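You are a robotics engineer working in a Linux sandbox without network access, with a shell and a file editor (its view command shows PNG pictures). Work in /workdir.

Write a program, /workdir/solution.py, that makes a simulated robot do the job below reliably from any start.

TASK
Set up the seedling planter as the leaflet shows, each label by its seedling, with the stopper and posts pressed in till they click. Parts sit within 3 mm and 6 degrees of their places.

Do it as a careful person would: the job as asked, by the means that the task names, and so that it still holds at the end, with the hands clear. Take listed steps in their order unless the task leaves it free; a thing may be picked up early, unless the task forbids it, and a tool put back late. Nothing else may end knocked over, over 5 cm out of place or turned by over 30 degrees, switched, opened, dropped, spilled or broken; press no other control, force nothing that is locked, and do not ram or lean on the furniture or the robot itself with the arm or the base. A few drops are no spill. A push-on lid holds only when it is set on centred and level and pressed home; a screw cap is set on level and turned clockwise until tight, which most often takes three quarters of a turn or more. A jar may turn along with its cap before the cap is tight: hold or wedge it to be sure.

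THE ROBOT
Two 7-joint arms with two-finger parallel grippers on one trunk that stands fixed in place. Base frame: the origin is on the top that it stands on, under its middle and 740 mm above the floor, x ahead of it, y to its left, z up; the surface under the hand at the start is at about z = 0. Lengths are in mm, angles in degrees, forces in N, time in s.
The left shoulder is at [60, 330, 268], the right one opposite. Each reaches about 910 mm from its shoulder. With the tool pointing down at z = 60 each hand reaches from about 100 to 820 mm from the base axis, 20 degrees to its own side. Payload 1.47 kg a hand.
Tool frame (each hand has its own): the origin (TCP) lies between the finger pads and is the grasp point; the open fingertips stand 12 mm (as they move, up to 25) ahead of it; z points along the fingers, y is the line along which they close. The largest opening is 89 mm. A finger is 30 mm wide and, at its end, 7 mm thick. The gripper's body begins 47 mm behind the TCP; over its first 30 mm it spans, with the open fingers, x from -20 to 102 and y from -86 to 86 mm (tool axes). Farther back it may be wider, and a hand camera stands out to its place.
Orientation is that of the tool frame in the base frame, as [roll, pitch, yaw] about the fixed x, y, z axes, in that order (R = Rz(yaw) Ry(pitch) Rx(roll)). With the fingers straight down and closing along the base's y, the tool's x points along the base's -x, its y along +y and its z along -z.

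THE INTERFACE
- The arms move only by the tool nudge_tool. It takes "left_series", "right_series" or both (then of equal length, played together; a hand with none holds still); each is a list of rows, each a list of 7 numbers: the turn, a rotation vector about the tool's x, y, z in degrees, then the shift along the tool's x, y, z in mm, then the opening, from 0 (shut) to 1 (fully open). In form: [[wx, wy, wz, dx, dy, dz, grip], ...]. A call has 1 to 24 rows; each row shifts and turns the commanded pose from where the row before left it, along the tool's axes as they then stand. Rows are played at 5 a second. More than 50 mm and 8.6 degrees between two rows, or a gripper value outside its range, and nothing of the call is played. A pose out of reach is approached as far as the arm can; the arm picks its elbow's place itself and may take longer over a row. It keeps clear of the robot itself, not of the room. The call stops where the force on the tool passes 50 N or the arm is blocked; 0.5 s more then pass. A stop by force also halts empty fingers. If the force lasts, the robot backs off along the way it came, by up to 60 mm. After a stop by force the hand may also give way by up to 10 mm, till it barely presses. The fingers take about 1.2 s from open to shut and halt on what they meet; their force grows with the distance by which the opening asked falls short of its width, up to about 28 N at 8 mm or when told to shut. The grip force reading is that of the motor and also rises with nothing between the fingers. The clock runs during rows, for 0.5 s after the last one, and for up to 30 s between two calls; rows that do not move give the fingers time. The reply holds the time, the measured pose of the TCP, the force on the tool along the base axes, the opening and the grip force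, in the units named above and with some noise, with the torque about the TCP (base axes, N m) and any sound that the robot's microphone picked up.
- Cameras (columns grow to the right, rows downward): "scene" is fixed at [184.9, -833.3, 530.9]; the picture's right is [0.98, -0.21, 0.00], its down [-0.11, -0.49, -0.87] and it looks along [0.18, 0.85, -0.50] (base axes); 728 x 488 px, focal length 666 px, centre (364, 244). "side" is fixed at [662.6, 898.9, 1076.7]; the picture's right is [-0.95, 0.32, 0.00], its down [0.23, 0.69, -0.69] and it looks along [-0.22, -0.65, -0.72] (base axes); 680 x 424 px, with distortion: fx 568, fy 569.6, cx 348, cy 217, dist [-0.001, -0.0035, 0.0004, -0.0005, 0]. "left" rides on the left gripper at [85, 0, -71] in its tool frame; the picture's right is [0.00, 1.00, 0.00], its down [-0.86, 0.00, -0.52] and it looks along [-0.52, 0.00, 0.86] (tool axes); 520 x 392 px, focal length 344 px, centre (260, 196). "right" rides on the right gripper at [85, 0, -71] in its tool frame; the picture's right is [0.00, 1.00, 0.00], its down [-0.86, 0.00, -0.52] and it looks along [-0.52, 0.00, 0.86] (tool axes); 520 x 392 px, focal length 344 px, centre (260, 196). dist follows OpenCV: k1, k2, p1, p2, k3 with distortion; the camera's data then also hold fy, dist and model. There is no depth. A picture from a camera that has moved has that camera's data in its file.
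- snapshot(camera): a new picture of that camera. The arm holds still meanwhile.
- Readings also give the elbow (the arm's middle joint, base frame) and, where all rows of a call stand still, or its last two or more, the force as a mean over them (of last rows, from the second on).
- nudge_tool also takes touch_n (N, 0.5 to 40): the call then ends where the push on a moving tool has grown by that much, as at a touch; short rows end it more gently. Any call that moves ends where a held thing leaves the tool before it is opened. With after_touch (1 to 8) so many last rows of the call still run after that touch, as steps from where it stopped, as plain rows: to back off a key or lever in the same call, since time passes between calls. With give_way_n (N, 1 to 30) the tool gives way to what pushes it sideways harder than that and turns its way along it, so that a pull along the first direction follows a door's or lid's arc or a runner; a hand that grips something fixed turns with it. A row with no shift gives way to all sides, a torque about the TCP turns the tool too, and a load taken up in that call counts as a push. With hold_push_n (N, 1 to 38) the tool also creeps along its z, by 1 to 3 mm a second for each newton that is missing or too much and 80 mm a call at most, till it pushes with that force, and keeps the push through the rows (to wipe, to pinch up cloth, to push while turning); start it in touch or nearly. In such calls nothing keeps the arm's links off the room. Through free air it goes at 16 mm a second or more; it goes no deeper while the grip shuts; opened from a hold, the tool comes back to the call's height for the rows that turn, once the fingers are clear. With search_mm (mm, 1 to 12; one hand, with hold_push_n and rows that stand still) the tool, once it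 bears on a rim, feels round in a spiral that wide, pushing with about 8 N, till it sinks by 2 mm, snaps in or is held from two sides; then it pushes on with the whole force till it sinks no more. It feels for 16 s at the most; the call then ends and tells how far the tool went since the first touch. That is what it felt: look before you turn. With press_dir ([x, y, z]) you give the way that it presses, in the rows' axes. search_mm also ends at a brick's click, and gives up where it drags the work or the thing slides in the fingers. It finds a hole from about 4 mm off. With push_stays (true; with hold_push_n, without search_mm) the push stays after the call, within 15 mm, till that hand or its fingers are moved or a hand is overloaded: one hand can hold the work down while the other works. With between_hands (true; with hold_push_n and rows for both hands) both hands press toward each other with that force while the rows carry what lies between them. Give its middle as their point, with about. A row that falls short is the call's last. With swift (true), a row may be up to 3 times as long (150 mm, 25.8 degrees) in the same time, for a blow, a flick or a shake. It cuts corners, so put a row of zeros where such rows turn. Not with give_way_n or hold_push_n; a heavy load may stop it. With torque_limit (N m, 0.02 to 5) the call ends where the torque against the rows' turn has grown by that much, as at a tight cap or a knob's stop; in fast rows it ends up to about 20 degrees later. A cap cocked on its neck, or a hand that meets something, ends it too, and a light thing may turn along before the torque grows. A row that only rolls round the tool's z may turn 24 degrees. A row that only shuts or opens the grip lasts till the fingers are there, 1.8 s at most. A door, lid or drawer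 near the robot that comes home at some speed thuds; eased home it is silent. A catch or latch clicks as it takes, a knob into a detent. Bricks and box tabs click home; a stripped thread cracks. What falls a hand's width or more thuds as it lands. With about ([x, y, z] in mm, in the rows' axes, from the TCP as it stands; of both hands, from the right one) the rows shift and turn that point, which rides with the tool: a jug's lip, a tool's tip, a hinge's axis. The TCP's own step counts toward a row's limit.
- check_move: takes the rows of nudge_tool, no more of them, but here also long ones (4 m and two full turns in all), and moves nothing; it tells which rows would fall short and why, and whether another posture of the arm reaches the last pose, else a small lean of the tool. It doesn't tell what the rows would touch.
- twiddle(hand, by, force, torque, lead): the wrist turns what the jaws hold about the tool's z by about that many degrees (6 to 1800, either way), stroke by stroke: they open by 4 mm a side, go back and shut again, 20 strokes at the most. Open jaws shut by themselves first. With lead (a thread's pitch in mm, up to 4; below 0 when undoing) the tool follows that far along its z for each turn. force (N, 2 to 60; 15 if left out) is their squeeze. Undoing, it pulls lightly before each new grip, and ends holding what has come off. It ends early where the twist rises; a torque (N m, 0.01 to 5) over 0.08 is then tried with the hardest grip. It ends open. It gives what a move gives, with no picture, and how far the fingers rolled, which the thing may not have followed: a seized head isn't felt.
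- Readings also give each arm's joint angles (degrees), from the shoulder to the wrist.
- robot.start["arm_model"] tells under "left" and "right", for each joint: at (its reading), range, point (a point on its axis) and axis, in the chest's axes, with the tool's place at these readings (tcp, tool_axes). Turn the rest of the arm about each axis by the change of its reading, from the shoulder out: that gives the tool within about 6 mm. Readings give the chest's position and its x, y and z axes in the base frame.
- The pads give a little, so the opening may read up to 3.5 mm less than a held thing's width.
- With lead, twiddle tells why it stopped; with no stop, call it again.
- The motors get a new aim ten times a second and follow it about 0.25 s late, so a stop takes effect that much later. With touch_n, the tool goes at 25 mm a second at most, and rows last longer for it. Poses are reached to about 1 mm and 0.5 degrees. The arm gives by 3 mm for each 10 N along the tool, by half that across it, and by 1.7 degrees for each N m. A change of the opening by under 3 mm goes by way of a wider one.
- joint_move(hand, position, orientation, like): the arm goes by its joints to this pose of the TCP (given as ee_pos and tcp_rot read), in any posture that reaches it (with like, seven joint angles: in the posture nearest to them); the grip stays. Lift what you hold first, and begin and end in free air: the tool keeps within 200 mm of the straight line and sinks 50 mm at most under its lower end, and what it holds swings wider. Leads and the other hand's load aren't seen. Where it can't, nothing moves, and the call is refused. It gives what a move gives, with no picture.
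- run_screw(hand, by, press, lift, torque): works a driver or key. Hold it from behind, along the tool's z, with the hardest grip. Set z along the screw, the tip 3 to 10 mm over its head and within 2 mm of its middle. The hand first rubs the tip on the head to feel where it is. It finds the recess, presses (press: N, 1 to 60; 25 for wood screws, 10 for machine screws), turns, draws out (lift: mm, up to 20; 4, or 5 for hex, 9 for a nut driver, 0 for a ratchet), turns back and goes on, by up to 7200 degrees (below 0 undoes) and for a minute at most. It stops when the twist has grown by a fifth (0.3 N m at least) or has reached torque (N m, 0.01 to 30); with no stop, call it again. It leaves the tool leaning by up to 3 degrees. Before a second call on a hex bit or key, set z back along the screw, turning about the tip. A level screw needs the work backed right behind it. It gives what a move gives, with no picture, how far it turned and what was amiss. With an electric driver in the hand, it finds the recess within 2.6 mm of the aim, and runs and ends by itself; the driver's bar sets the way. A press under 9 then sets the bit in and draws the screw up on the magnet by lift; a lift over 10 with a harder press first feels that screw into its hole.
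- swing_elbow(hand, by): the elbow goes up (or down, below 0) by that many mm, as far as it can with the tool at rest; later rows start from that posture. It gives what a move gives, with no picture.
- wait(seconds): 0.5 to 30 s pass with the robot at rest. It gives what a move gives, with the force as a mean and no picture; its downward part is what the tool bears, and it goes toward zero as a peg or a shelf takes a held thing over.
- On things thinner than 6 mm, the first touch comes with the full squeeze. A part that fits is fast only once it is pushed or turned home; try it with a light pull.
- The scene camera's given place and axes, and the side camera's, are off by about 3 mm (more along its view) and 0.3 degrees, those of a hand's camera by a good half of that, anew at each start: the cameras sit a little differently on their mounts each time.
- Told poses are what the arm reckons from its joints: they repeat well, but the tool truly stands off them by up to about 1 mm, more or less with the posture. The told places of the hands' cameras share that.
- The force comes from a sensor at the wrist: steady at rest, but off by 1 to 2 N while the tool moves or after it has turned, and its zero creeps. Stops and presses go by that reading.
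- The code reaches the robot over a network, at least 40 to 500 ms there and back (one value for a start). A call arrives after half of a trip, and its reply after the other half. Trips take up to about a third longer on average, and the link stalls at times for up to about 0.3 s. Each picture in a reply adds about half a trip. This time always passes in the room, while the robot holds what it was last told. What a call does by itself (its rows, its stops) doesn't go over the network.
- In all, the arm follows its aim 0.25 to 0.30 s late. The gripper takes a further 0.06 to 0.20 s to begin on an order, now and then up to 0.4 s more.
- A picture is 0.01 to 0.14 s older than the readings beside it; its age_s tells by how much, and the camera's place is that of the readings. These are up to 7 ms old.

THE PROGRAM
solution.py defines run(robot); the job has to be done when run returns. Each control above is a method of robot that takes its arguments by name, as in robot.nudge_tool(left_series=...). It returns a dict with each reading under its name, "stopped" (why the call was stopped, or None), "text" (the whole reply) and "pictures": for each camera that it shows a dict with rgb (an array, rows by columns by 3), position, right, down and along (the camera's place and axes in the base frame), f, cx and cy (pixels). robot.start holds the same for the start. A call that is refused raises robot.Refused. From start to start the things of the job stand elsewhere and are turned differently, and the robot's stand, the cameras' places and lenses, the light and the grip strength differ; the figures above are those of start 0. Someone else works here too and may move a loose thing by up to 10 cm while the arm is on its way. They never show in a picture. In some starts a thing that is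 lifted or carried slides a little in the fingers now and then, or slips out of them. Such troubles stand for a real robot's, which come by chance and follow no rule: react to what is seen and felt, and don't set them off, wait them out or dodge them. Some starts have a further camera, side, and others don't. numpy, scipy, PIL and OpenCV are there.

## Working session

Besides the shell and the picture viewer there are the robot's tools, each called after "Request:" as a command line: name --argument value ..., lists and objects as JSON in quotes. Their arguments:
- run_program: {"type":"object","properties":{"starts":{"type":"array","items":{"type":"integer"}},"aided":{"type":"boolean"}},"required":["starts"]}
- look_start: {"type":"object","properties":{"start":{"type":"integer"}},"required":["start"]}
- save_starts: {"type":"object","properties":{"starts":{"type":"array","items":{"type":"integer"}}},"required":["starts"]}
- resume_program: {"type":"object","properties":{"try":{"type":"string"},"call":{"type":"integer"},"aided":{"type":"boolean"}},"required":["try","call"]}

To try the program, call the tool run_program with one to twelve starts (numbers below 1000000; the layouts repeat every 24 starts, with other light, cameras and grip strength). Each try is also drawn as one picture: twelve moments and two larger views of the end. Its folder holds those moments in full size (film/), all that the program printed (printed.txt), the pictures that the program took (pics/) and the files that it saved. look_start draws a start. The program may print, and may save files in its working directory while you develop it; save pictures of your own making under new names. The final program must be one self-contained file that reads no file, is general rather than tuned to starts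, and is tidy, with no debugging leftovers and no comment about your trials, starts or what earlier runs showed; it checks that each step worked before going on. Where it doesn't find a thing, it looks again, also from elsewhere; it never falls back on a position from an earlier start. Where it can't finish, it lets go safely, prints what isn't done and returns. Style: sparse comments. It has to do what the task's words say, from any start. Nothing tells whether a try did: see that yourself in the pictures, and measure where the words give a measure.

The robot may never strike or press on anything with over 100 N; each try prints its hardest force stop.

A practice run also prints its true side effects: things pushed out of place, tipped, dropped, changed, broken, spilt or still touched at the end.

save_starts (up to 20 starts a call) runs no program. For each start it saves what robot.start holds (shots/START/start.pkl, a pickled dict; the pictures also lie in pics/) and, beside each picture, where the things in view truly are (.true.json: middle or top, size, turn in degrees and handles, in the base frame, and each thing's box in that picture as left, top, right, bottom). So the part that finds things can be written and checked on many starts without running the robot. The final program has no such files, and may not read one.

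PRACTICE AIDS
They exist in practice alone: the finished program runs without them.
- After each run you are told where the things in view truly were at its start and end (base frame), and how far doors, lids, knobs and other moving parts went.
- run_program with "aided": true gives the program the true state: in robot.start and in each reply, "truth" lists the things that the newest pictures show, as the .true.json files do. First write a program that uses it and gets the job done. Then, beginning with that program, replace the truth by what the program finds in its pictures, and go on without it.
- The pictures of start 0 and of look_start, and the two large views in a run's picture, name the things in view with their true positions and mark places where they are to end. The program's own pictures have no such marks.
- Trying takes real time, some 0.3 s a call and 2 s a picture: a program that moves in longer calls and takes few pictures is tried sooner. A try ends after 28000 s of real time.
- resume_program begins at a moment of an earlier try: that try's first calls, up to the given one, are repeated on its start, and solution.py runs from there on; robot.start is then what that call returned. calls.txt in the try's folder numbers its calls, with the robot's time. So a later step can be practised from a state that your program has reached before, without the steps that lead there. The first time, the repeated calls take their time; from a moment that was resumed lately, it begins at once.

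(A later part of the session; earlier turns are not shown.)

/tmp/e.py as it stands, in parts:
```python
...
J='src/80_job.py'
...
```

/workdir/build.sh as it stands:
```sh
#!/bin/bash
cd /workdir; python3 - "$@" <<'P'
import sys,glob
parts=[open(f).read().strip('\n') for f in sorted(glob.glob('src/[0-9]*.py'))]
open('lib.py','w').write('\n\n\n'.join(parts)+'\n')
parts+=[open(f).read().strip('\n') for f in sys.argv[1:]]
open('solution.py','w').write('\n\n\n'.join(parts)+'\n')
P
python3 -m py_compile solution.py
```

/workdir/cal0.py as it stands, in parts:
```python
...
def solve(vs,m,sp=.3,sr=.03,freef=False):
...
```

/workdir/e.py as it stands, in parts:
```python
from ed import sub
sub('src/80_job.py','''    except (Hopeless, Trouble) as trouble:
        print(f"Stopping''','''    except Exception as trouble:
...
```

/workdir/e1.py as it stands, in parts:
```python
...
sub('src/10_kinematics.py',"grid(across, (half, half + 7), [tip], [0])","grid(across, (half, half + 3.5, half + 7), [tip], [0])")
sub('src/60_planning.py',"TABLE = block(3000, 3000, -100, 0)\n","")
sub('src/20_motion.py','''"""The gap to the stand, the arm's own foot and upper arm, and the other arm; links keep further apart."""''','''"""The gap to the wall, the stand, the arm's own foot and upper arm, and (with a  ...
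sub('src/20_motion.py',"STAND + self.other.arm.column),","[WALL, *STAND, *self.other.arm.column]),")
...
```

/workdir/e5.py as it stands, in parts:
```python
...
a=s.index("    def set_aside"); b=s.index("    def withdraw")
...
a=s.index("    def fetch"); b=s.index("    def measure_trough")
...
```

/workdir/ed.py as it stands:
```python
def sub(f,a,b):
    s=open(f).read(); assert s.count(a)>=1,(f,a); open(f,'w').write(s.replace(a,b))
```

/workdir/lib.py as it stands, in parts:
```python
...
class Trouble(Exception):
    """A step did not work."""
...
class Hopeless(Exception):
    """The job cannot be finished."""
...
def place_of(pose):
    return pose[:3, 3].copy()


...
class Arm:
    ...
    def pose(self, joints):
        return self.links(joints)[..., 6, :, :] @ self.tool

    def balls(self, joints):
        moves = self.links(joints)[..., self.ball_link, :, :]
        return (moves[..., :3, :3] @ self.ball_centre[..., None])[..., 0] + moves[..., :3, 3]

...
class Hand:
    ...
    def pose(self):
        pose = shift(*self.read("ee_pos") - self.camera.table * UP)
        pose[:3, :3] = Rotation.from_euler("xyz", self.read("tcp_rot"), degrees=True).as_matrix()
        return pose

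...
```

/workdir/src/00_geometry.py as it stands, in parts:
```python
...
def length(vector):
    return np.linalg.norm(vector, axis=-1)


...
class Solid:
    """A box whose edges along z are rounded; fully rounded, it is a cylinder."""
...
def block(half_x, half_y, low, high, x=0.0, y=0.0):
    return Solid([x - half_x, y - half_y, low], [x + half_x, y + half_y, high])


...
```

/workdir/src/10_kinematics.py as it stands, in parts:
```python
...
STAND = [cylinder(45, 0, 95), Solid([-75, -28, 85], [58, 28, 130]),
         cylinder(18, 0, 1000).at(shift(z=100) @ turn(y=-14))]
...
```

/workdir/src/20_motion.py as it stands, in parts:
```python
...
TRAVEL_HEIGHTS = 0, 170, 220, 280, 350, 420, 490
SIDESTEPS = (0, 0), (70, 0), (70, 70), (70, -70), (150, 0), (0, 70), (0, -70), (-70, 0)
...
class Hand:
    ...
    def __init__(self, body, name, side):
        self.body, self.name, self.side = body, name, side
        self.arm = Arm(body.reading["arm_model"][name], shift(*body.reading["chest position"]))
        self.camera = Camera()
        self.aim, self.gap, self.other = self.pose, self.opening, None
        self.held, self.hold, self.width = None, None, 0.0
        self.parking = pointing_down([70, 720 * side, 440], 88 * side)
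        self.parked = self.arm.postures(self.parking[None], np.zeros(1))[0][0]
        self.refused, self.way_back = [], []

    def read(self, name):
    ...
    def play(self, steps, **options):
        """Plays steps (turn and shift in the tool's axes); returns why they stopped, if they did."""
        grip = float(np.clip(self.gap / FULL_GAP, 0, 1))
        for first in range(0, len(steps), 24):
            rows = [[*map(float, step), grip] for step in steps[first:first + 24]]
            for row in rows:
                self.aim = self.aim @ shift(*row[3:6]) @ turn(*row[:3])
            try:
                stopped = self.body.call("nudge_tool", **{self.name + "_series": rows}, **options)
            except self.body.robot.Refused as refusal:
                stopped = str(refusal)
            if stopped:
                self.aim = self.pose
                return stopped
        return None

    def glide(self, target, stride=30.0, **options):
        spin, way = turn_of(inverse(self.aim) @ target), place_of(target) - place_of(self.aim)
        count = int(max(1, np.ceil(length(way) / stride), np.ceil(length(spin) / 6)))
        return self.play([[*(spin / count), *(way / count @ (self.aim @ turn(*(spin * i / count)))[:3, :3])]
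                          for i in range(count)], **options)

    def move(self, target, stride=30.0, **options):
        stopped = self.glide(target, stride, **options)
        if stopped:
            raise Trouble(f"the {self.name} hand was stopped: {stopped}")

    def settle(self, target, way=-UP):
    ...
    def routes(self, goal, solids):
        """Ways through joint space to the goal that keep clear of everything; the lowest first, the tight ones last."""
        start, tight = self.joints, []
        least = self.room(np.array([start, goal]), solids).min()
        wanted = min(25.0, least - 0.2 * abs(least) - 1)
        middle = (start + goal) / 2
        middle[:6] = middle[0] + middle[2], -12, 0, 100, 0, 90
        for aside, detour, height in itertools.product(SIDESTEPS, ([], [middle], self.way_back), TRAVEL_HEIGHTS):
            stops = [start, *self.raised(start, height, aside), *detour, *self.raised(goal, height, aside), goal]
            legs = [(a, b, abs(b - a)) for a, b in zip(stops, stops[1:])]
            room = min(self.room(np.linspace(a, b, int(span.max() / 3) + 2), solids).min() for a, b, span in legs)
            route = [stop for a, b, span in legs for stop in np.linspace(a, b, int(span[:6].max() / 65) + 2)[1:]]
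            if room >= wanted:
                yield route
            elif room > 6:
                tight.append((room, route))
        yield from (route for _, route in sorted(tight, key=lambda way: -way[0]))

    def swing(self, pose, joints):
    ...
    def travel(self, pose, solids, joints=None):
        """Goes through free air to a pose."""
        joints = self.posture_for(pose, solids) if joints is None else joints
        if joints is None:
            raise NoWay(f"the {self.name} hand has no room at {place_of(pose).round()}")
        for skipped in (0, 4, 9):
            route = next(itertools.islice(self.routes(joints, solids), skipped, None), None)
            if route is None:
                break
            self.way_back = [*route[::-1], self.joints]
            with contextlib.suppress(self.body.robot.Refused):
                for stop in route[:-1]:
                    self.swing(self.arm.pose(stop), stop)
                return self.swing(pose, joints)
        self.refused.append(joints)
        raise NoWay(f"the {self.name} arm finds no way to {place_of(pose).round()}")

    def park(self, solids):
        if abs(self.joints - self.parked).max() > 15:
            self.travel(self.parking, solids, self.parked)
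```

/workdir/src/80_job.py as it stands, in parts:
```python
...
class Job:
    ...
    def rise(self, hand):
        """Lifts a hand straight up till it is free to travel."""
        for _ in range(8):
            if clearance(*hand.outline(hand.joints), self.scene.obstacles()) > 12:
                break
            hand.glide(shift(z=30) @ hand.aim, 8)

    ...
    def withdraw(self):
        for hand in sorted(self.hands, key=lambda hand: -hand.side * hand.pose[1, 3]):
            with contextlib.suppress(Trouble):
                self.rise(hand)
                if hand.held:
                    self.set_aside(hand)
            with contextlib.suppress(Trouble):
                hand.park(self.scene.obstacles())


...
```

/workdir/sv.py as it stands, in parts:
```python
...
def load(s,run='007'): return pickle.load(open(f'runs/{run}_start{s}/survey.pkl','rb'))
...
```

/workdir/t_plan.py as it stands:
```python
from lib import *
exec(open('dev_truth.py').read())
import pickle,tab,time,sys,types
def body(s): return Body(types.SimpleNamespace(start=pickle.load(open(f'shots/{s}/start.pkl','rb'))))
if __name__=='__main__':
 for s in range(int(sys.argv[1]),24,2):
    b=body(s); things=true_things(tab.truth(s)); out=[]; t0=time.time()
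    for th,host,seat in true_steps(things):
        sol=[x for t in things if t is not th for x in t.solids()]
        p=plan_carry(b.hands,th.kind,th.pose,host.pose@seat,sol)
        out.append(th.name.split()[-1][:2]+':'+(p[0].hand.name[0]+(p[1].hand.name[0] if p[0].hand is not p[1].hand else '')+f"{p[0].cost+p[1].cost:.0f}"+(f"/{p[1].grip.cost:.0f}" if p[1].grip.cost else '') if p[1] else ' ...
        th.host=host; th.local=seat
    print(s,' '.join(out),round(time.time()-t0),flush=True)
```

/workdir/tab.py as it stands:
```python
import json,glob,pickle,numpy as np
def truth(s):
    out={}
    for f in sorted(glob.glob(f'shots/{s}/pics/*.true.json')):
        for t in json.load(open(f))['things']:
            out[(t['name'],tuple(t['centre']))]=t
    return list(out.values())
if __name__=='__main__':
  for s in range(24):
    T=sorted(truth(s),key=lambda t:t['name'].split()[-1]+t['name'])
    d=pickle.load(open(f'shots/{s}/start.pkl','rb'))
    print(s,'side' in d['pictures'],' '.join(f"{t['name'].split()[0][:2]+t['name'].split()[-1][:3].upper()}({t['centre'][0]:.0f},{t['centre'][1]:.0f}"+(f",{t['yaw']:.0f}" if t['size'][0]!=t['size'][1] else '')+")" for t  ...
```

View /workdir/v/a.png

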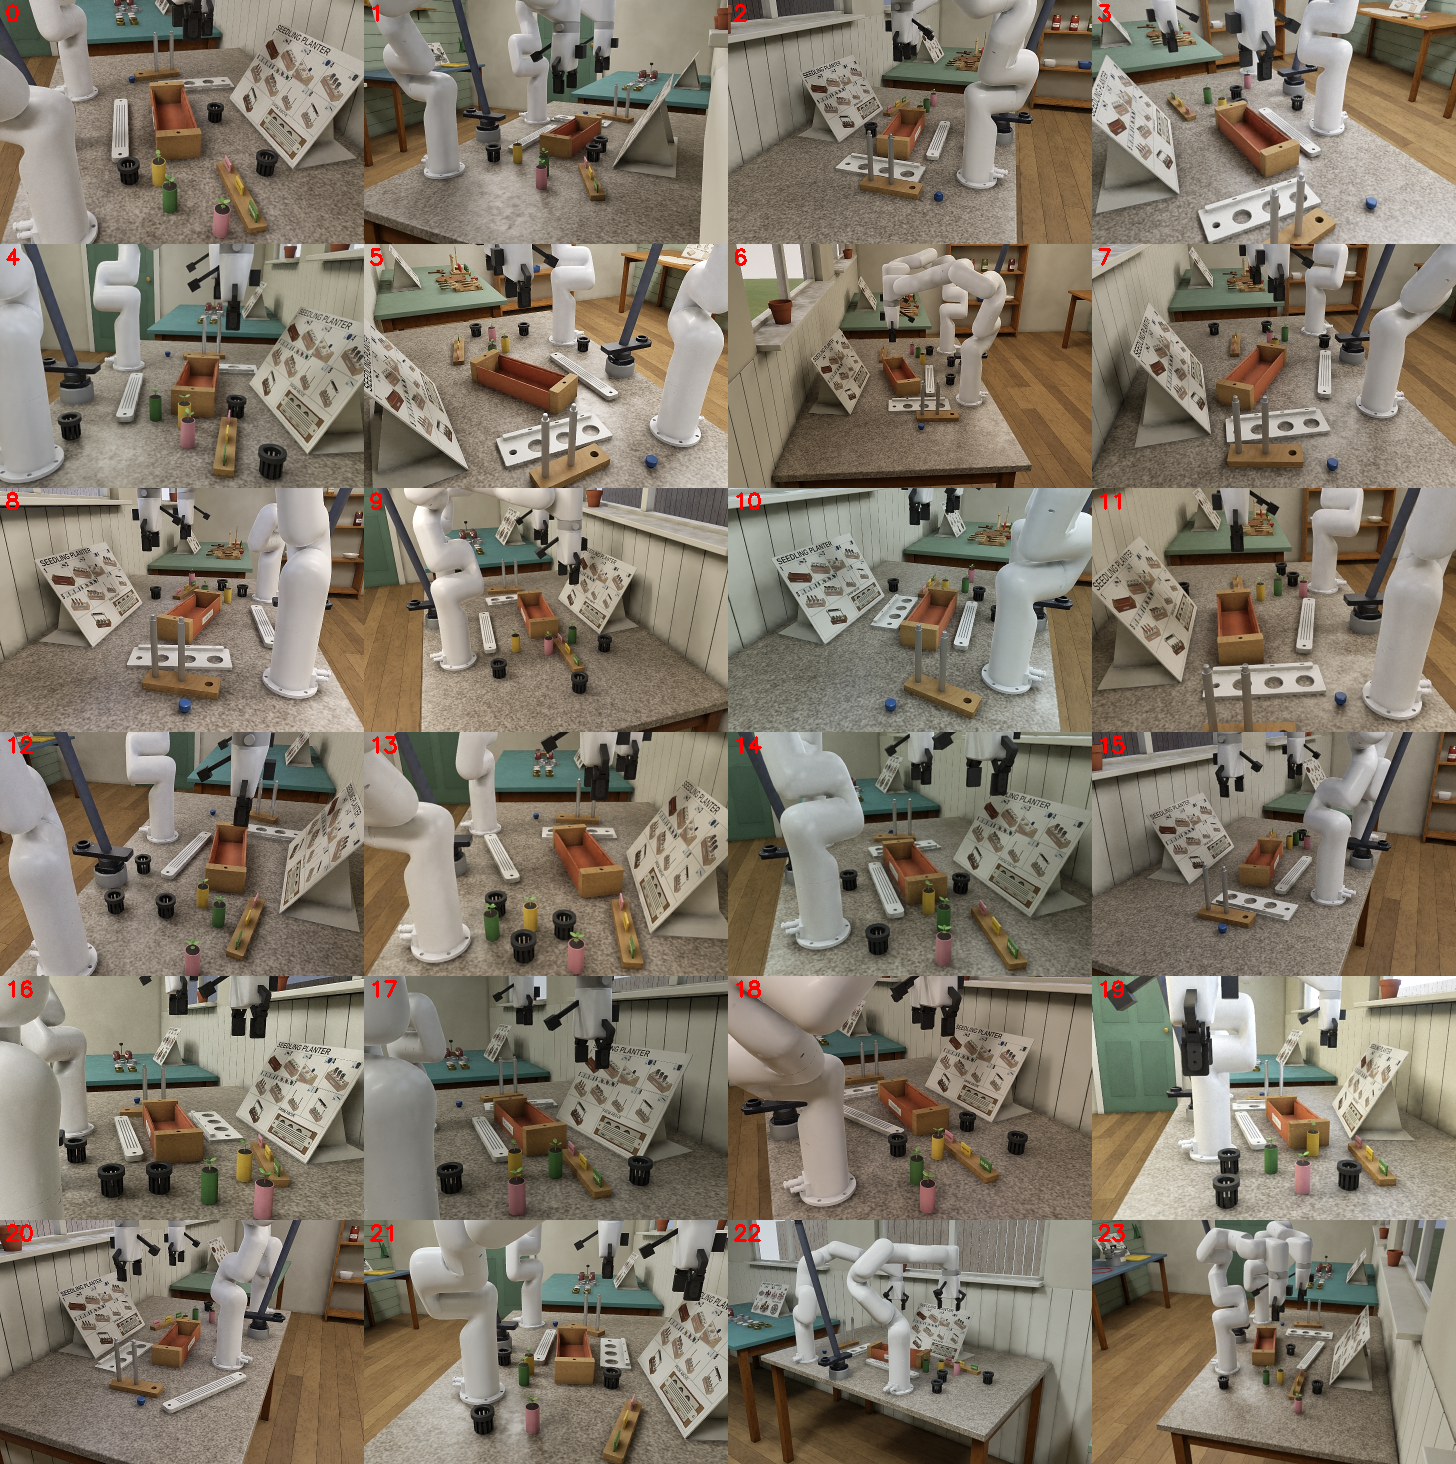

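```bash
cd /workdir && cat > t_shelf.py <<'E'
import cv2,numpy as np,json,sys
ims=[]
for s,c in ((6,'scene'),(23,'scene'),(9,'scene'),(22,'scene')):
    im=cv2.imread(f'shots/{s}/pics/000_{c}.png'); J=json.load(open(f'shots/{s}/pics/000_{c}.json'))
    R=np.array([J['right'],J['down'],J['along']]); 
    def P(p):
        q=(np.array(p,float)-J['position'])@R.T; return tuple(np.round(q[:2]/q[2]*J['f']+[J['cx'],J['cy']]).astype(int)) if q[2]>50 else None
    for (x,z),col in (((840,0),(0,0,255)),((780,440),(0,255,0)),((780,400),(255,0,0))):
        for y in range(-800,801,50):
            p=P((x,y,z))
            if p: cv2.circle(im,p,3 if y%200==0 else 1,col,-1)
    print(s,im.shape,J['position'])
    ims.append(cv2.resize(im,(728,488)))
cv2.imwrite('v/a.png',np.vstack([np.hstack(ims[i:i+2]) for i in range(0,4,2)]))
E
python3 t_shelf.py; cat > t_w.py <<'E'
from t_plan import *
b=body(21); h=b.hands[1]
for j in ([16,40,1,76,34,64,94],[17,46,0,64,28,80,82],[17,47,0,62,28,86,86],[20,48,1,57,17,96,68],[18,47,1,59,16,96,66]):
    c=h.arm.balls(np.array(j,float)); print(j,place_of(h.arm.pose(np.array(j,float))).round(),[(c[i].round().tolist(),int(h.arm.ball_radius[i])) for i in (-3,-2,-1)])
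E
./py t_w.py
```

```text
6 (488, 728, 3) [431.0, 1716.0, 793.8]
23 (488, 728, 3) [631.0, -1707.8, 849.9]
9 (488, 728, 3) [44.5, -1394.1, 643.1]
22 (488, 728, 3) [-1039.3, -1183.2, 652.1]
[16, 40, 1, 76, 34, 64, 94] [662.  37. 162.] [([606.0, 167.0, 378.0], 68), ([682.0, 163.0, 373.0], 50), ([678.0, 138.0, 331.0], 45)]
[17, 46, 0, 64, 28, 80, 82] [637.  40. 158.] [([630.0, 156.0, 389.0], 68), ([702.0, 140.0, 375.0], 50), ([690.0, 120.0, 332.0], 45)]
[17, 47, 0, 62, 28, 86, 86] [618.  41. 160.] [([633.0, 155.0, 391.0], 68), ([704.0, 136.0, 371.0], 50), ([687.0, 117.0, 329.0], 45)]
[20, 48, 1, 57, 17, 96, 68] [585.  51. 165.] [([626.0, 118.0, 411.0], 68), ([691.0, 91.0, 384.0], 50), ([670.0, 83.0, 341.0], 45)]
[18, 47, 1, 59, 16, 96, 66] [588.  76. 163.] [([630.0, 139.0, 410.0], 68), ([696.0, 114.0, 381.0], 50), ([674.0, 107.0, 338.0], 45)]
```

View /workdir/v/a.png

```text
The path /workdir/v/a.png does not exist. Please provide a valid path.
```

```bash
cd /workdir && cat py; python3 t_shelf.py; ls v
```

```text
#!/bin/bash
cd /workdir; rm -f v/a.png; OMP_NUM_THREADS=1 PYTHONPATH=/workdir:$PYTHONPATH exec python3 "$@"
6 (488, 728, 3) [431.0, 1716.0, 793.8]
23 (488, 728, 3) [631.0, -1707.8, 849.9]
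9 (488, 728, 3) [44.5, -1394.1, 643.1]
22 (488, 728, 3) [-1039.3, -1183.2, 652.1]
a.png
b.png
scenes0.png
scenes1.png
```

View /workdir/v/a.png

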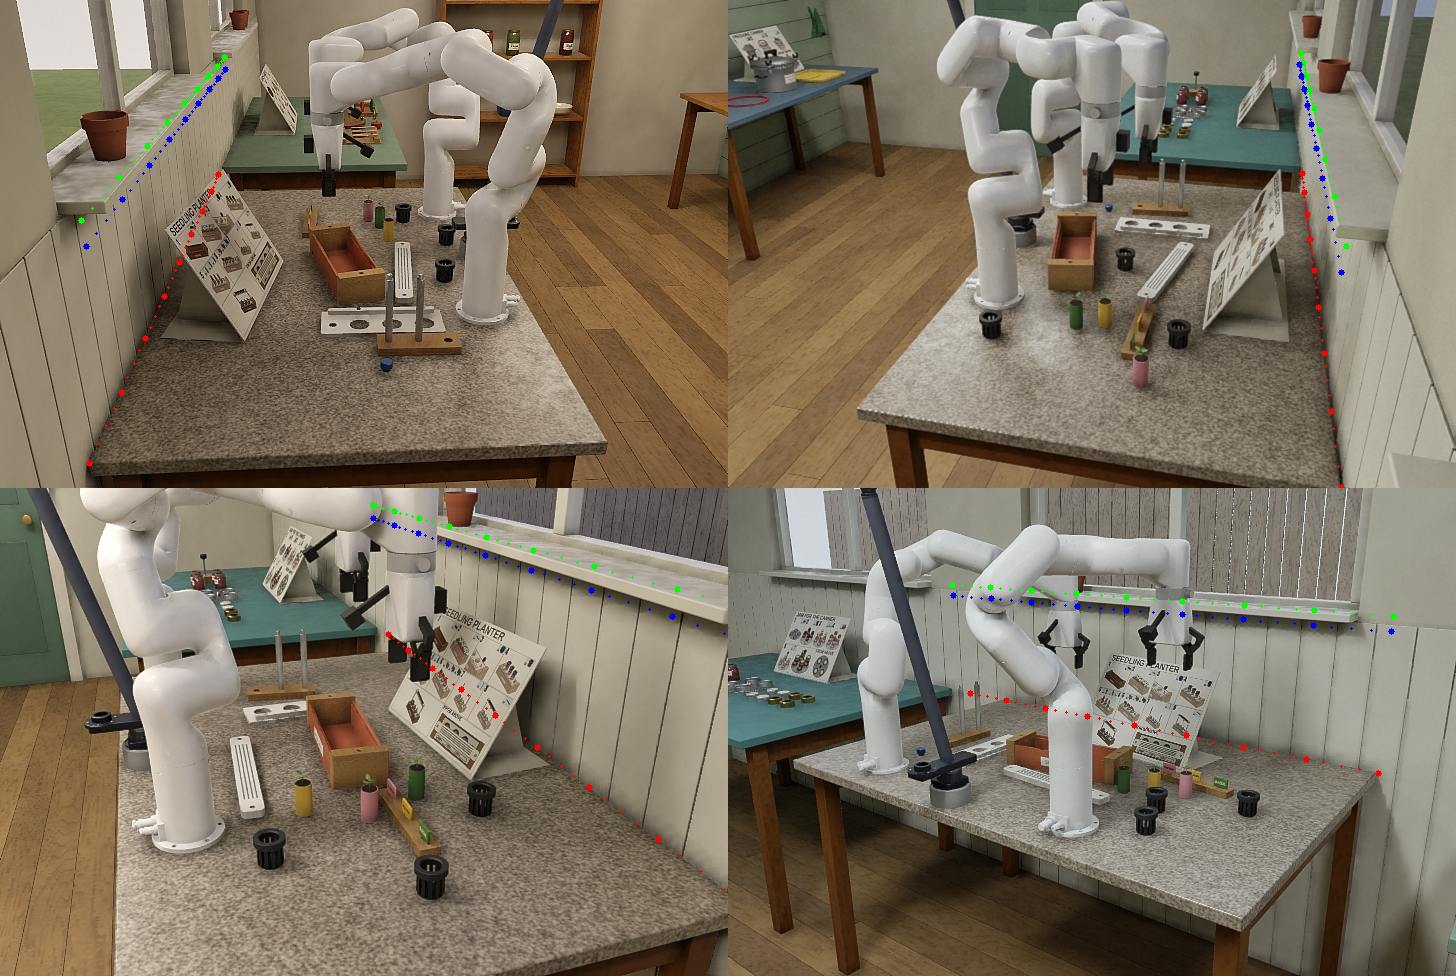

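```bash
cd /workdir && cat > t_tri.py <<'E'
import numpy as np,json
def ray(s,u,v):
    J=json.load(open(f'shots/{s}/pics/000_scene.json')); d=np.array(J['along'])+np.array(J['right'])*(u-J['cx'])/J['f']+np.array(J['down'])*(v-J['cy'])/J['f']; return np.array(J['position']),d
for a,b in (((105,203),(609,229)),((105,212),(609,240))):
    (p,d),(q,e)=ray(6,*a),ray(23,*b); t=np.linalg.solve(np.c_[d[[0,2]],-e[[0,2]]],(q-p)[[0,2]]); print((p+t[0]*d).round(),(q+t[1]*e).round())
p,d=ray(6,107,155); print('pot base',(p+d*(440-p[2])/d[2]).round()); y=(p+d*(440-p[2])/d[2])[1]
for uv in((128,118),(80,118)):
    p,d=ray(6,*uv); print((p+d*(y-p[1])/d[1]).round())
E
python3 t_tri.py; grep -n "WALL" src/*.py *.py | grep -v "^lib.py\|^solution.py"; sed -n 60,171p src/00_geometry.py
```

```text
[777. 699. 429.] [ 777. -715.  429.]
[778. 702. 415.] [ 778. -724.  415.]
pot base [839. 462. 440.]
[790. 462. 510.]
[877. 462. 511.]
src/10_kinematics.py:7:TABLE, WALL = block(3000, 3000, -100, 0), Solid([820, -1000, 0], [1100, 1000, 1000])
src/20_motion.py:142:        gap = np.minimum(clearance(centres, radii, [WALL, *STAND, *self.other.arm.column]),
src/70_scene.py:24:        self.fixtures = Thing("wall and arms", Kind([WALL, *hands[0].arm.column, *hands[1].arm.column], []), "white")
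e1.py:5:TABLE, WALL = block(3000, 3000, -100, 0), Solid([820, -1000, 0], [1100, 1000, 1000])
e1.py:10:sub('src/20_motion.py',"STAND + self.other.arm.column),","[WALL, *STAND, *self.other.arm.column]),")
e3.py:4:    def others(self, *but):''','''        self.fixtures = Thing("wall and arms", Kind([WALL, *hands[0].arm.column, *hands[1].arm.column], []), "white")
e3.py:30:sub('rp.py',"class Run:","""FIX=Thing('f',Kind([WALL]+[s for y in(330,-330) for s in(cylinder(66,0,12,60,y),cylinder(50,0,268,60,y),block(25,25,0,50,-15,y))],[]),'white'); FIX.local=np.eye(4)
rp.py:4:FIX=Thing('f',Kind([WALL]+[s for y in(330,-330) for s in(cylinder(66,0,12,60,y),cylinder(50,0,268,60,y),block(25,25,0,50,-15,y))],[]),'white'); FIX.local=np.eye(4)
    return shift(x, y, z) @ turn(z=yaw)


def pointing_down(point, yaw, pitch=0.0):
    return shift(*point) @ turn(z=yaw) @ np.diag([1.0, -1, -1, 1]) @ turn(y=pitch)


def inverse(pose):
    return np.linalg.inv(pose)


def apply(pose, points):
    return np.asarray(points, float) @ pose[:3, :3].T + pose[:3, 3]


def place_of(pose):
    return pose[:3, 3].copy()


def yaw_of(pose):
    return np.degrees(np.arctan2(pose[1, 0], pose[0, 0]))


def tilt_of(pose):
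    return np.degrees(np.arccos(np.clip(pose[2, 2], -1, 1)))


def turn_of(pose):
    return Rotation.from_matrix(pose[..., :3, :3]).as_rotvec(degrees=True)


def wrap(angle):
    return (angle + 180) % 360 - 180


def length(vector):
    return np.linalg.norm(vector, axis=-1)


def unit(vector):
    return vector / (length(vector)[..., None] + 1e-9)


def grid(*axes):
    return np.array(list(itertools.product(*axes)), float)


def plane(xs, ys, z):
    return np.stack(np.meshgrid(xs, ys, float(z)), -1)[:, :, 0]


class Solid:
    """A box whose edges along z are rounded; fully rounded, it is a cylinder."""

    def __init__(self, low, high, rounding=0.0, pose=np.eye(4)):
        self.low, self.high = np.array(low, float), np.array(high, float)
        self.rounding, self.pose = rounding, pose

    def at(self, pose):
        return Solid(self.low, self.high, self.rounding, pose @ self.pose)

    def distance(self, points):
        local = (points - self.pose[:3, 3]) @ self.pose[:3, :3]
        out = abs(local - (self.low + self.high) / 2) - (self.high - self.low) / 2
        x, y, z = out[..., 0] + self.rounding, out[..., 1] + self.rounding, out[..., 2]
        flat = np.hypot(np.maximum(x, 0), np.maximum(y, 0)) + np.minimum(np.maximum(x, y), 0) - self.rounding
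        return np.hypot(np.maximum(flat, 0), np.maximum(z, 0)) + np.minimum(np.maximum(flat, z), 0)

    def hides(self, points, eye, margin=0.0):
        return self.met_at(points, eye, margin) < 0.999

    def met_at(self, points, eye, margin=0.0):
        """Where the rays from eye through the points meet it, as multiples of the way to the points."""
        half = (self.high - self.low) / 2 + margin
        start = (eye - self.pose[:3, 3]) @ self.pose[:3, :3] - (self.low + self.high) / 2
        way = (points - eye) @ self.pose[:3, :3] + 1e-9
        enter, leave = (-start / way - half / abs(way)).max(-1), (-start / way + half / abs(way)).min(-1)
        if self.rounding:
            speed = length(way[..., :2]) ** 2
            middle = -way[..., :2] @ start[:2] / speed
            span = np.sqrt(np.maximum(middle ** 2 - (start[:2] @ start[:2] - half[0] ** 2) / speed, 0))
            enter, leave = np.maximum(enter, middle - span), np.minimum(leave, middle + span)
        return np.where(np.maximum(enter, 0) < leave, enter, np.inf)

    def corners(self):
        r = self.rounding
        inner = grid(*zip(self.low + [r, r, 0], self.high - [r, r, 0]))
        angles = np.radians(np.arange(0, 360, 15 if r else 360))
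        rim = r * np.c_[np.cos(angles), np.sin(angles), 0 * angles]
        return apply(self.pose, np.unique((inner[:, None] + rim).reshape(-1, 3), axis=0))

    def points(self, spacing):
        axes = [np.linspace(a, b, int(np.ceil((b - a) / spacing)) + 1) for a, b in zip(self.low, self.high)]
        inner = apply(self.pose, grid(*axes))
        axis = apply(self.pose, grid(*[[c] for c in (self.low + self.high)[:2] / 2], axes[2]))
        return np.vstack([inner[self.distance(inner) < 0.1], axis, self.corners()[::3 if self.rounding else 1]])


def cylinder(radius, low, high, x=0.0, y=0.0):
    return Solid([x - radius, y - radius, low], [x + radius, y + radius, high], radius)


def block(half_x, half_y, low, high, x=0.0, y=0.0):
    return Solid([x - half_x, y - half_y, low], [x + half_x, y + half_y, high])


def clearance(centres, radii, solids, limit=80.0):
    """The least gap between sets of balls (..., n, 3) and the solids."""
    gap = np.full(centres.shape[:-2], limit)
    for solid in solids:
        gap = np.minimum(gap, (solid.distance(centres) - radii).min(-1))
    return gap
```

```bash
cd /workdir && cat > t_shelf.py <<'E'
import cv2,numpy as np,json,sys
ims=[]
for d,c in (('runs/020_start141','scene'),('runs/020_start141','side'),('shots/21','scene'),('shots/21','side')):
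    im=cv2.imread(f'{d}/pics/000_{c}.png'); J=json.load(open(f'{d}/pics/000_{c}.json'))
    R=np.array([J['right'],J['down'],J['along']]); 
    def P(p):
        q=(np.array(p,float)-J['position'])@R.T; return tuple(np.round(q[:2]/q[2]*J['f']+[J['cx'],J['cy']]).astype(int)) if q[2]>50 else None
    for (x,z),col in (((840,0),(0,0,255)),((777,430),(0,255,0)),((777,410),(255,0,0))):
        for y in range(-800,801,50):
            p=P((x,y,z))
            if p: cv2.circle(im,p,3 if y%200==0 else 1,col,-1)
    print(im.shape,J['position'])
    ims.append(cv2.resize(im,(728,488)))
cv2.imwrite('v/a.png',np.vstack([np.hstack(ims[i:i+2]) for i in range(0,4,2)]))
E
./py t_shelf.py
```

```text
(488, 728, 3) [238.2, -995.3, 499.3]
(424, 680, 3) [299.0, 678.2, 747.7]
(488, 728, 3) [354.0, -1010.5, 419.2]
(424, 680, 3) [-102.1, 3.6, 1080.7]
```

View /workdir/v/a.png

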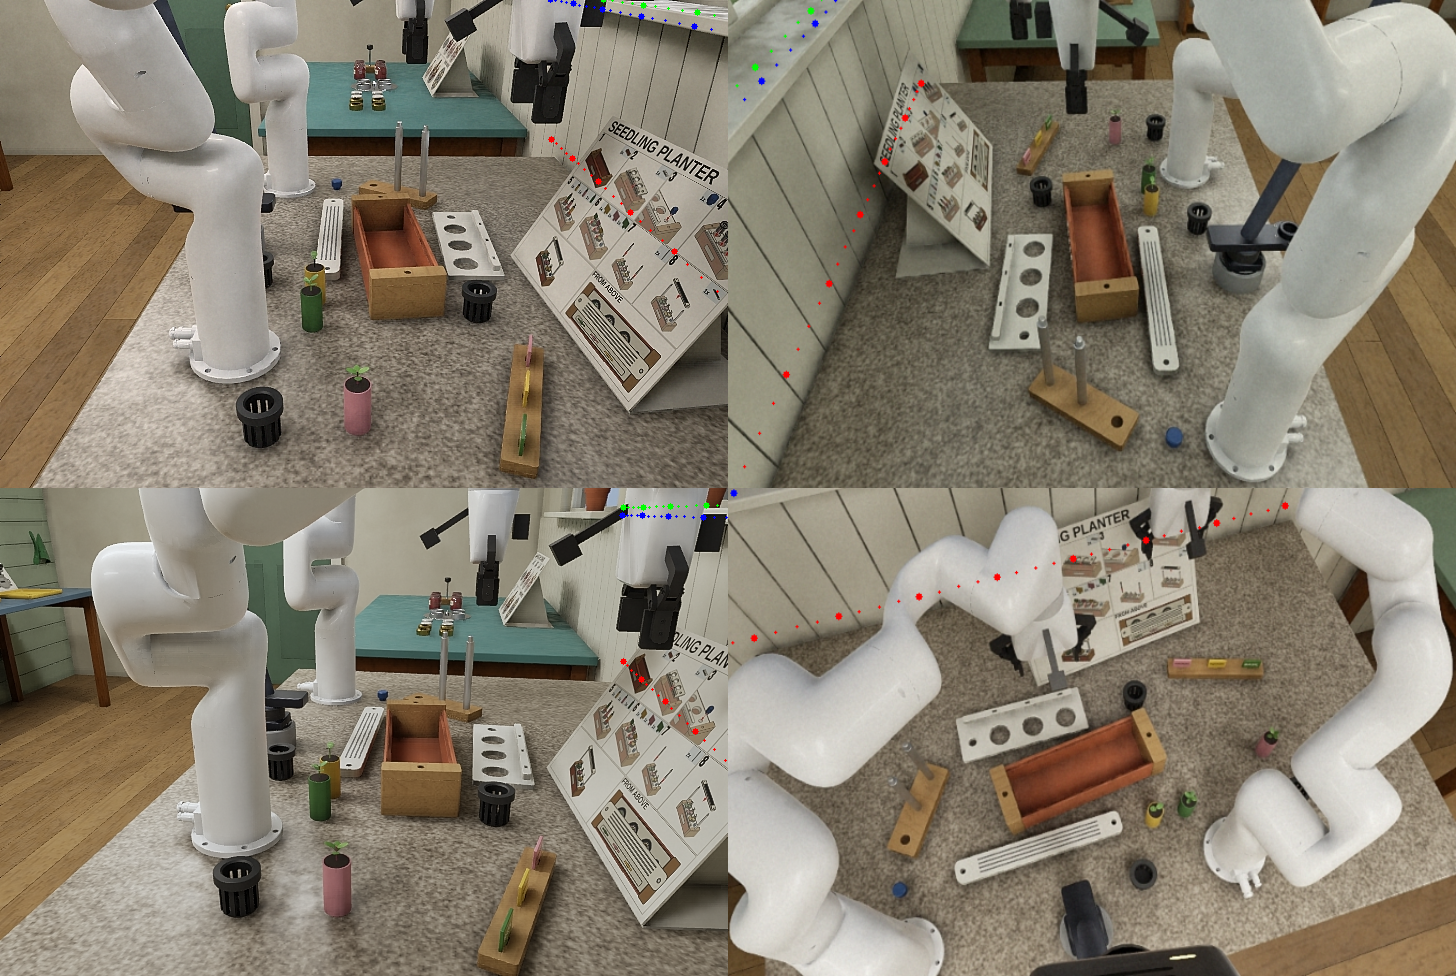

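```bash
cd /workdir && cat > t_shelf.py <<'E'
import cv2,numpy as np,json,sys,glob
def ortho(d,c):
    im=cv2.imread(f'{d}/pics/000_{c}.png'); J=json.load(open(f'{d}/pics/000_{c}.json')); R=np.array([J['right'],J['down'],J['along']])
    xs=np.arange(960,660,-3.); ys=np.arange(900,-900,-5.); X,Y=np.meshgrid(xs,ys,indexing='ij')
    q=(np.stack([X,Y,0*X],-1)-J['position'])@R.T; uv=(q[...,:2]/np.maximum(q[...,2:],1)*J['f']+[J['cx'],J['cy']]).astype('f4')
    o=cv2.remap(im,uv[...,0],uv[...,1],cv2.INTER_LINEAR)
    for x,col in((840,(0,0,255)),(780,(0,255,0))): o[int((960-x)/3),::4]=col
    return o
ims=[]
for d in [f'shots/{s}' for s in range(24)]+['runs/020_start141','runs/020_start142']:
    o=np.hstack([ortho(d,'scene'),ortho(d,'side')]); cv2.putText(o,d.split('/')[1][-3:],(5,20),0,.7,(0,255,255),2); o[-1]=255; ims.append(o)
cv2.imwrite('v/a.png',np.vstack([np.hstack(ims[i:i+2]) for i in range(0,26,2)]))
import tab
for s in range(24):
    T=tab.truth(s); L=[t for t in (T.values() if isinstance(T,dict) else T) if 'leaflet' in t['name']]
    print(s,[{k:v for k,v in t.items() if k in('middle','turn','top')} for t in L])
E
./py t_shelf.py
```

```text
0 [{}]
1 []
2 []
3 []
4 []
5 []
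6 []
7 []
8 []
9 []
10 []
11 []
12 []
13 [{}]
14 []
15 []
16 []
17 []
18 [{}]
19 [{}]
20 []
21 [{}]
22 [{}]
23 [{}]
```

View /workdir/v/a.png

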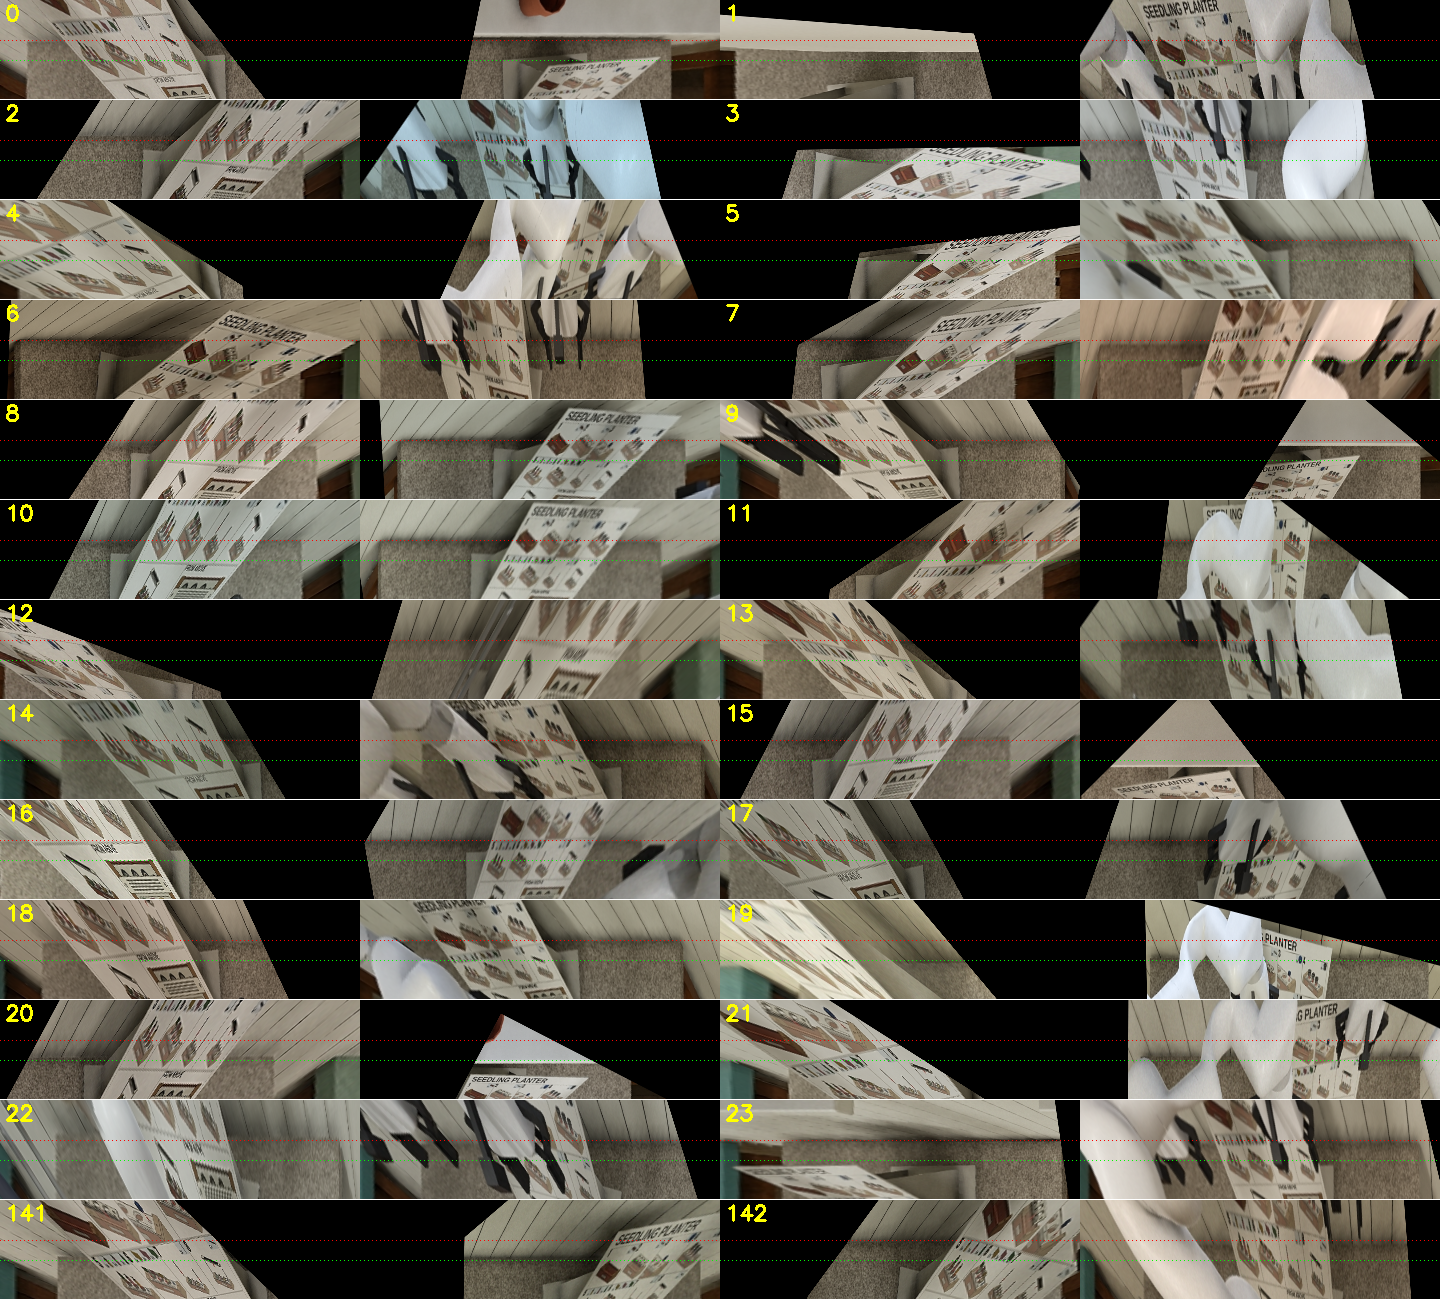

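```bash
cd /workdir && cat > e9.py <<'E'
from ed import sub
sub('src/10_kinematics.py',"TABLE, WALL = block(3000, 3000, -100, 0), Solid([820, -1000, 0], [1100, 1000, 1000])",
"""TABLE = block(3000, 3000, -100, 0)
WALL, SILL = Solid([785, -1000, 0], [1100, 1000, 1000]), Solid([715, -1000, 400], [1100, 1000, 530])""")
sub('src/20_motion.py',"[WALL, *STAND, *self.other.arm.column]","[WALL, SILL, *STAND, *self.other.arm.column]")
sub('src/20_motion.py',"""        for aside, detour, height in itertools.product(SIDESTEPS, ([], [middle], self.way_back), TRAVEL_HEIGHTS):
""","""        ways = itertools.product(TRAVEL_HEIGHTS, SIDESTEPS, ([], [middle], self.way_back))
        for height, aside, detour in sorted(ways, key=lambda way: way[0] + 4 * length(way[1]) + 450 * len(way[2])):
""")
sub('src/20_motion.py',"that keep clear of everything; the lowest first, the tight ones last.","that keep clear of everything; short ones first, tight ones last.")
E
python3 e9.py; sed -n 1,40p src/00_geometry.py; cat > t_w.py <<'E'
import glob,json,re,pickle,numpy as np
X=[]
for f in glob.glob('shots/*/pics/000_[lr]*t.json')+glob.glob('runs/*/pics/000_[lr]*t.json'):
    J=json.load(open(f)); X.append((J['position'],f))
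X.sort(key=lambda a:-a[0][0]); print(X[:5])
for s in (19,20,21):
    S=pickle.load(open(f'shots/{s}/start.pkl','rb')); print(s,S['left_ee_pos'],S['left_tcp_rot'],S['right_ee_pos'],S['right_tcp_rot'])
E
./py t_w.py; grep -l "leant\|blocked" runs/01[6-9]*/printed.txt runs/020*/printed.txt
```

```text
"""Sets up the seedling planter: deck, stopper, net cups, seedlings, labels, posts, light bar."""
import collections
import contextlib
import itertools
import re
import warnings

import cv2
import numpy as np
from scipy.ndimage import gaussian_filter
from scipy.optimize import least_squares
from scipy.spatial.transform import Rotation

UP = np.array([0.0, 0.0, 1.0])


class Trouble(Exception):
    """A step did not work."""


class NoWay(Trouble):
    """An arm cannot get to a pose."""


class Lost(Trouble):
    """A thing has to be looked for."""

    def __init__(self, thing, why="is not where it was"):
        super().__init__(f"the {thing.name} {why}")
        self.thing = thing


class Hopeless(Exception):
    """The job cannot be finished."""


# ---------------------------------------------------------------- poses (4 x 4, mm and degrees)

def shift(x=0.0, y=0.0, z=0.0):
    pose = np.eye(4)
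[([465.0, -329.1, 377.0], 'shots/21/pics/000_right.json'), ([465.0, -329.1, 377.0], 'runs/007_start21/pics/000_right.json'), ([463.4, -330.2, 377.0], 'runs/017_start117/pics/000_right.json'), ([431.7, 18.6, 369.1], 'shots/13/pics/000_left.json'), ([431.7, 18.6, 369.1], 'runs/012_start13/pics/000_left.json')]
19 [462.4, -15.7, 270.2] [-180.0, 0.0, 180.0] [68.7, -730.5, 299.4] [-180.0, 0.0, -179.9]
20 [353.8, 545.2, 371.9] [180.0, 0.0, -180.0] [385.6, 67.9, 335.0] [-180.0, 0.0, -180.0]
21 [388.6, -47.8, 305.9] [-180.0, 0.0, 180.0] [549.8, -329.9, 305.9] [179.8, 0.0, -179.9]
runs/020_start141/printed.txt
```

```bash
cd /workdir && cat > e9.py <<'E'
from ed import sub
f='src/20_motion.py'
sub(f,"        self.refused, self.way_back = [], []\n","        self.refused, self.way_back, self.bumps = [], [], 0\n")
sub(f,"""        self.aim = self.pose
        if stopped:
            raise Trouble(f"the {self.name} arm was stopped on its way: {stopped}")
""","""        self.aim = self.pose
        return stopped

    def follow(self, route, pose):
        \"\"\"Goes along a route to a pose and returns whether it got there; it draws back from what stops it.\"\"\"
        for stop in route:
            before = self.pose, self.joints
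            if self.swing(pose if stop is route[-1] else self.arm.pose(stop), stop):
                self.bumps += 1
                self.swing(*before)
                if self.bumps > 2:
                    raise Hopeless(f"something keeps blocking the {self.name} arm")
                return False
        return True
""")
sub(f,"""                for stop in route[:-1]:
                    self.swing(self.arm.pose(stop), stop)
                return self.swing(pose, joints)
""","""                if self.follow(route, pose):
                    return
""")
f='src/80_job.py'
sub(f,"""            with contextlib.suppress(Trouble):
                self.rise(hand)""","""            with contextlib.suppress(Trouble, Hopeless):
                self.rise(hand)""")
sub(f,"""            with contextlib.suppress(Trouble):
                hand.park(""","""            with contextlib.suppress(Trouble, Hopeless):
                hand.park(""")
E
python3 e9.py; grep -n "swing(" src/*.py dev_log.py; ./build.sh dev_log.py; awk 'length>120' src/*.py; (./py t_routes.py 0 > o0.txt 2>&1 &  ./py t_routes.py 1 > o1.txt 2>&1; wait); cat o0.txt o1.txt
```

```text
src/20_motion.py:189:    def swing(self, pose, joints):
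src/20_motion.py:202:            if self.swing(pose if stop is route[-1] else self.arm.pose(stop), stop):
src/20_motion.py:204:                self.swing(*before)
0 st:r..H.29l....21 cu:r....11la...22 32
2  24
4 cu:r....10la...34 23
6  25
8 cu:r....10lX(8)...22 35
10 cu:r....10la...21 po:l..^.10 po:r..a.35l....7 36
12 cu:r..^.22l....21 24
14 la:r....12la...35 ba:r....47l..^.48 30
16 ba:r..^.50l....44 23
18 cu:r....11la...15 26
20 cu:r..a.29l....17 22
22 se:r....11l..H.21 se:r....9l..H.24 24
1 de:r..^.30l....19 la:r....12la...36 la:r....11la...15 31
3 cu:r..a.29l....22 34
5 st:r..^.41l....26 se:r....8l..H.39 26
7 po:l..^.6 25
9 se:r....7la...31 la:r....12la...24 40
11 se:r....14l..^.35 25
13 st:r..H.37l....13 28
15 la:r....15la...16 27
17 cu:r..^.18l....18 cu:r....12la...14 27
19 se:r....11l..H.26 ba:r....19l..a.18 52
21 cu:r....23l..^.19 ba:r..^.28l....29 24
23 se:r....11l.aH.44 se:r....10l..H.34 22
```

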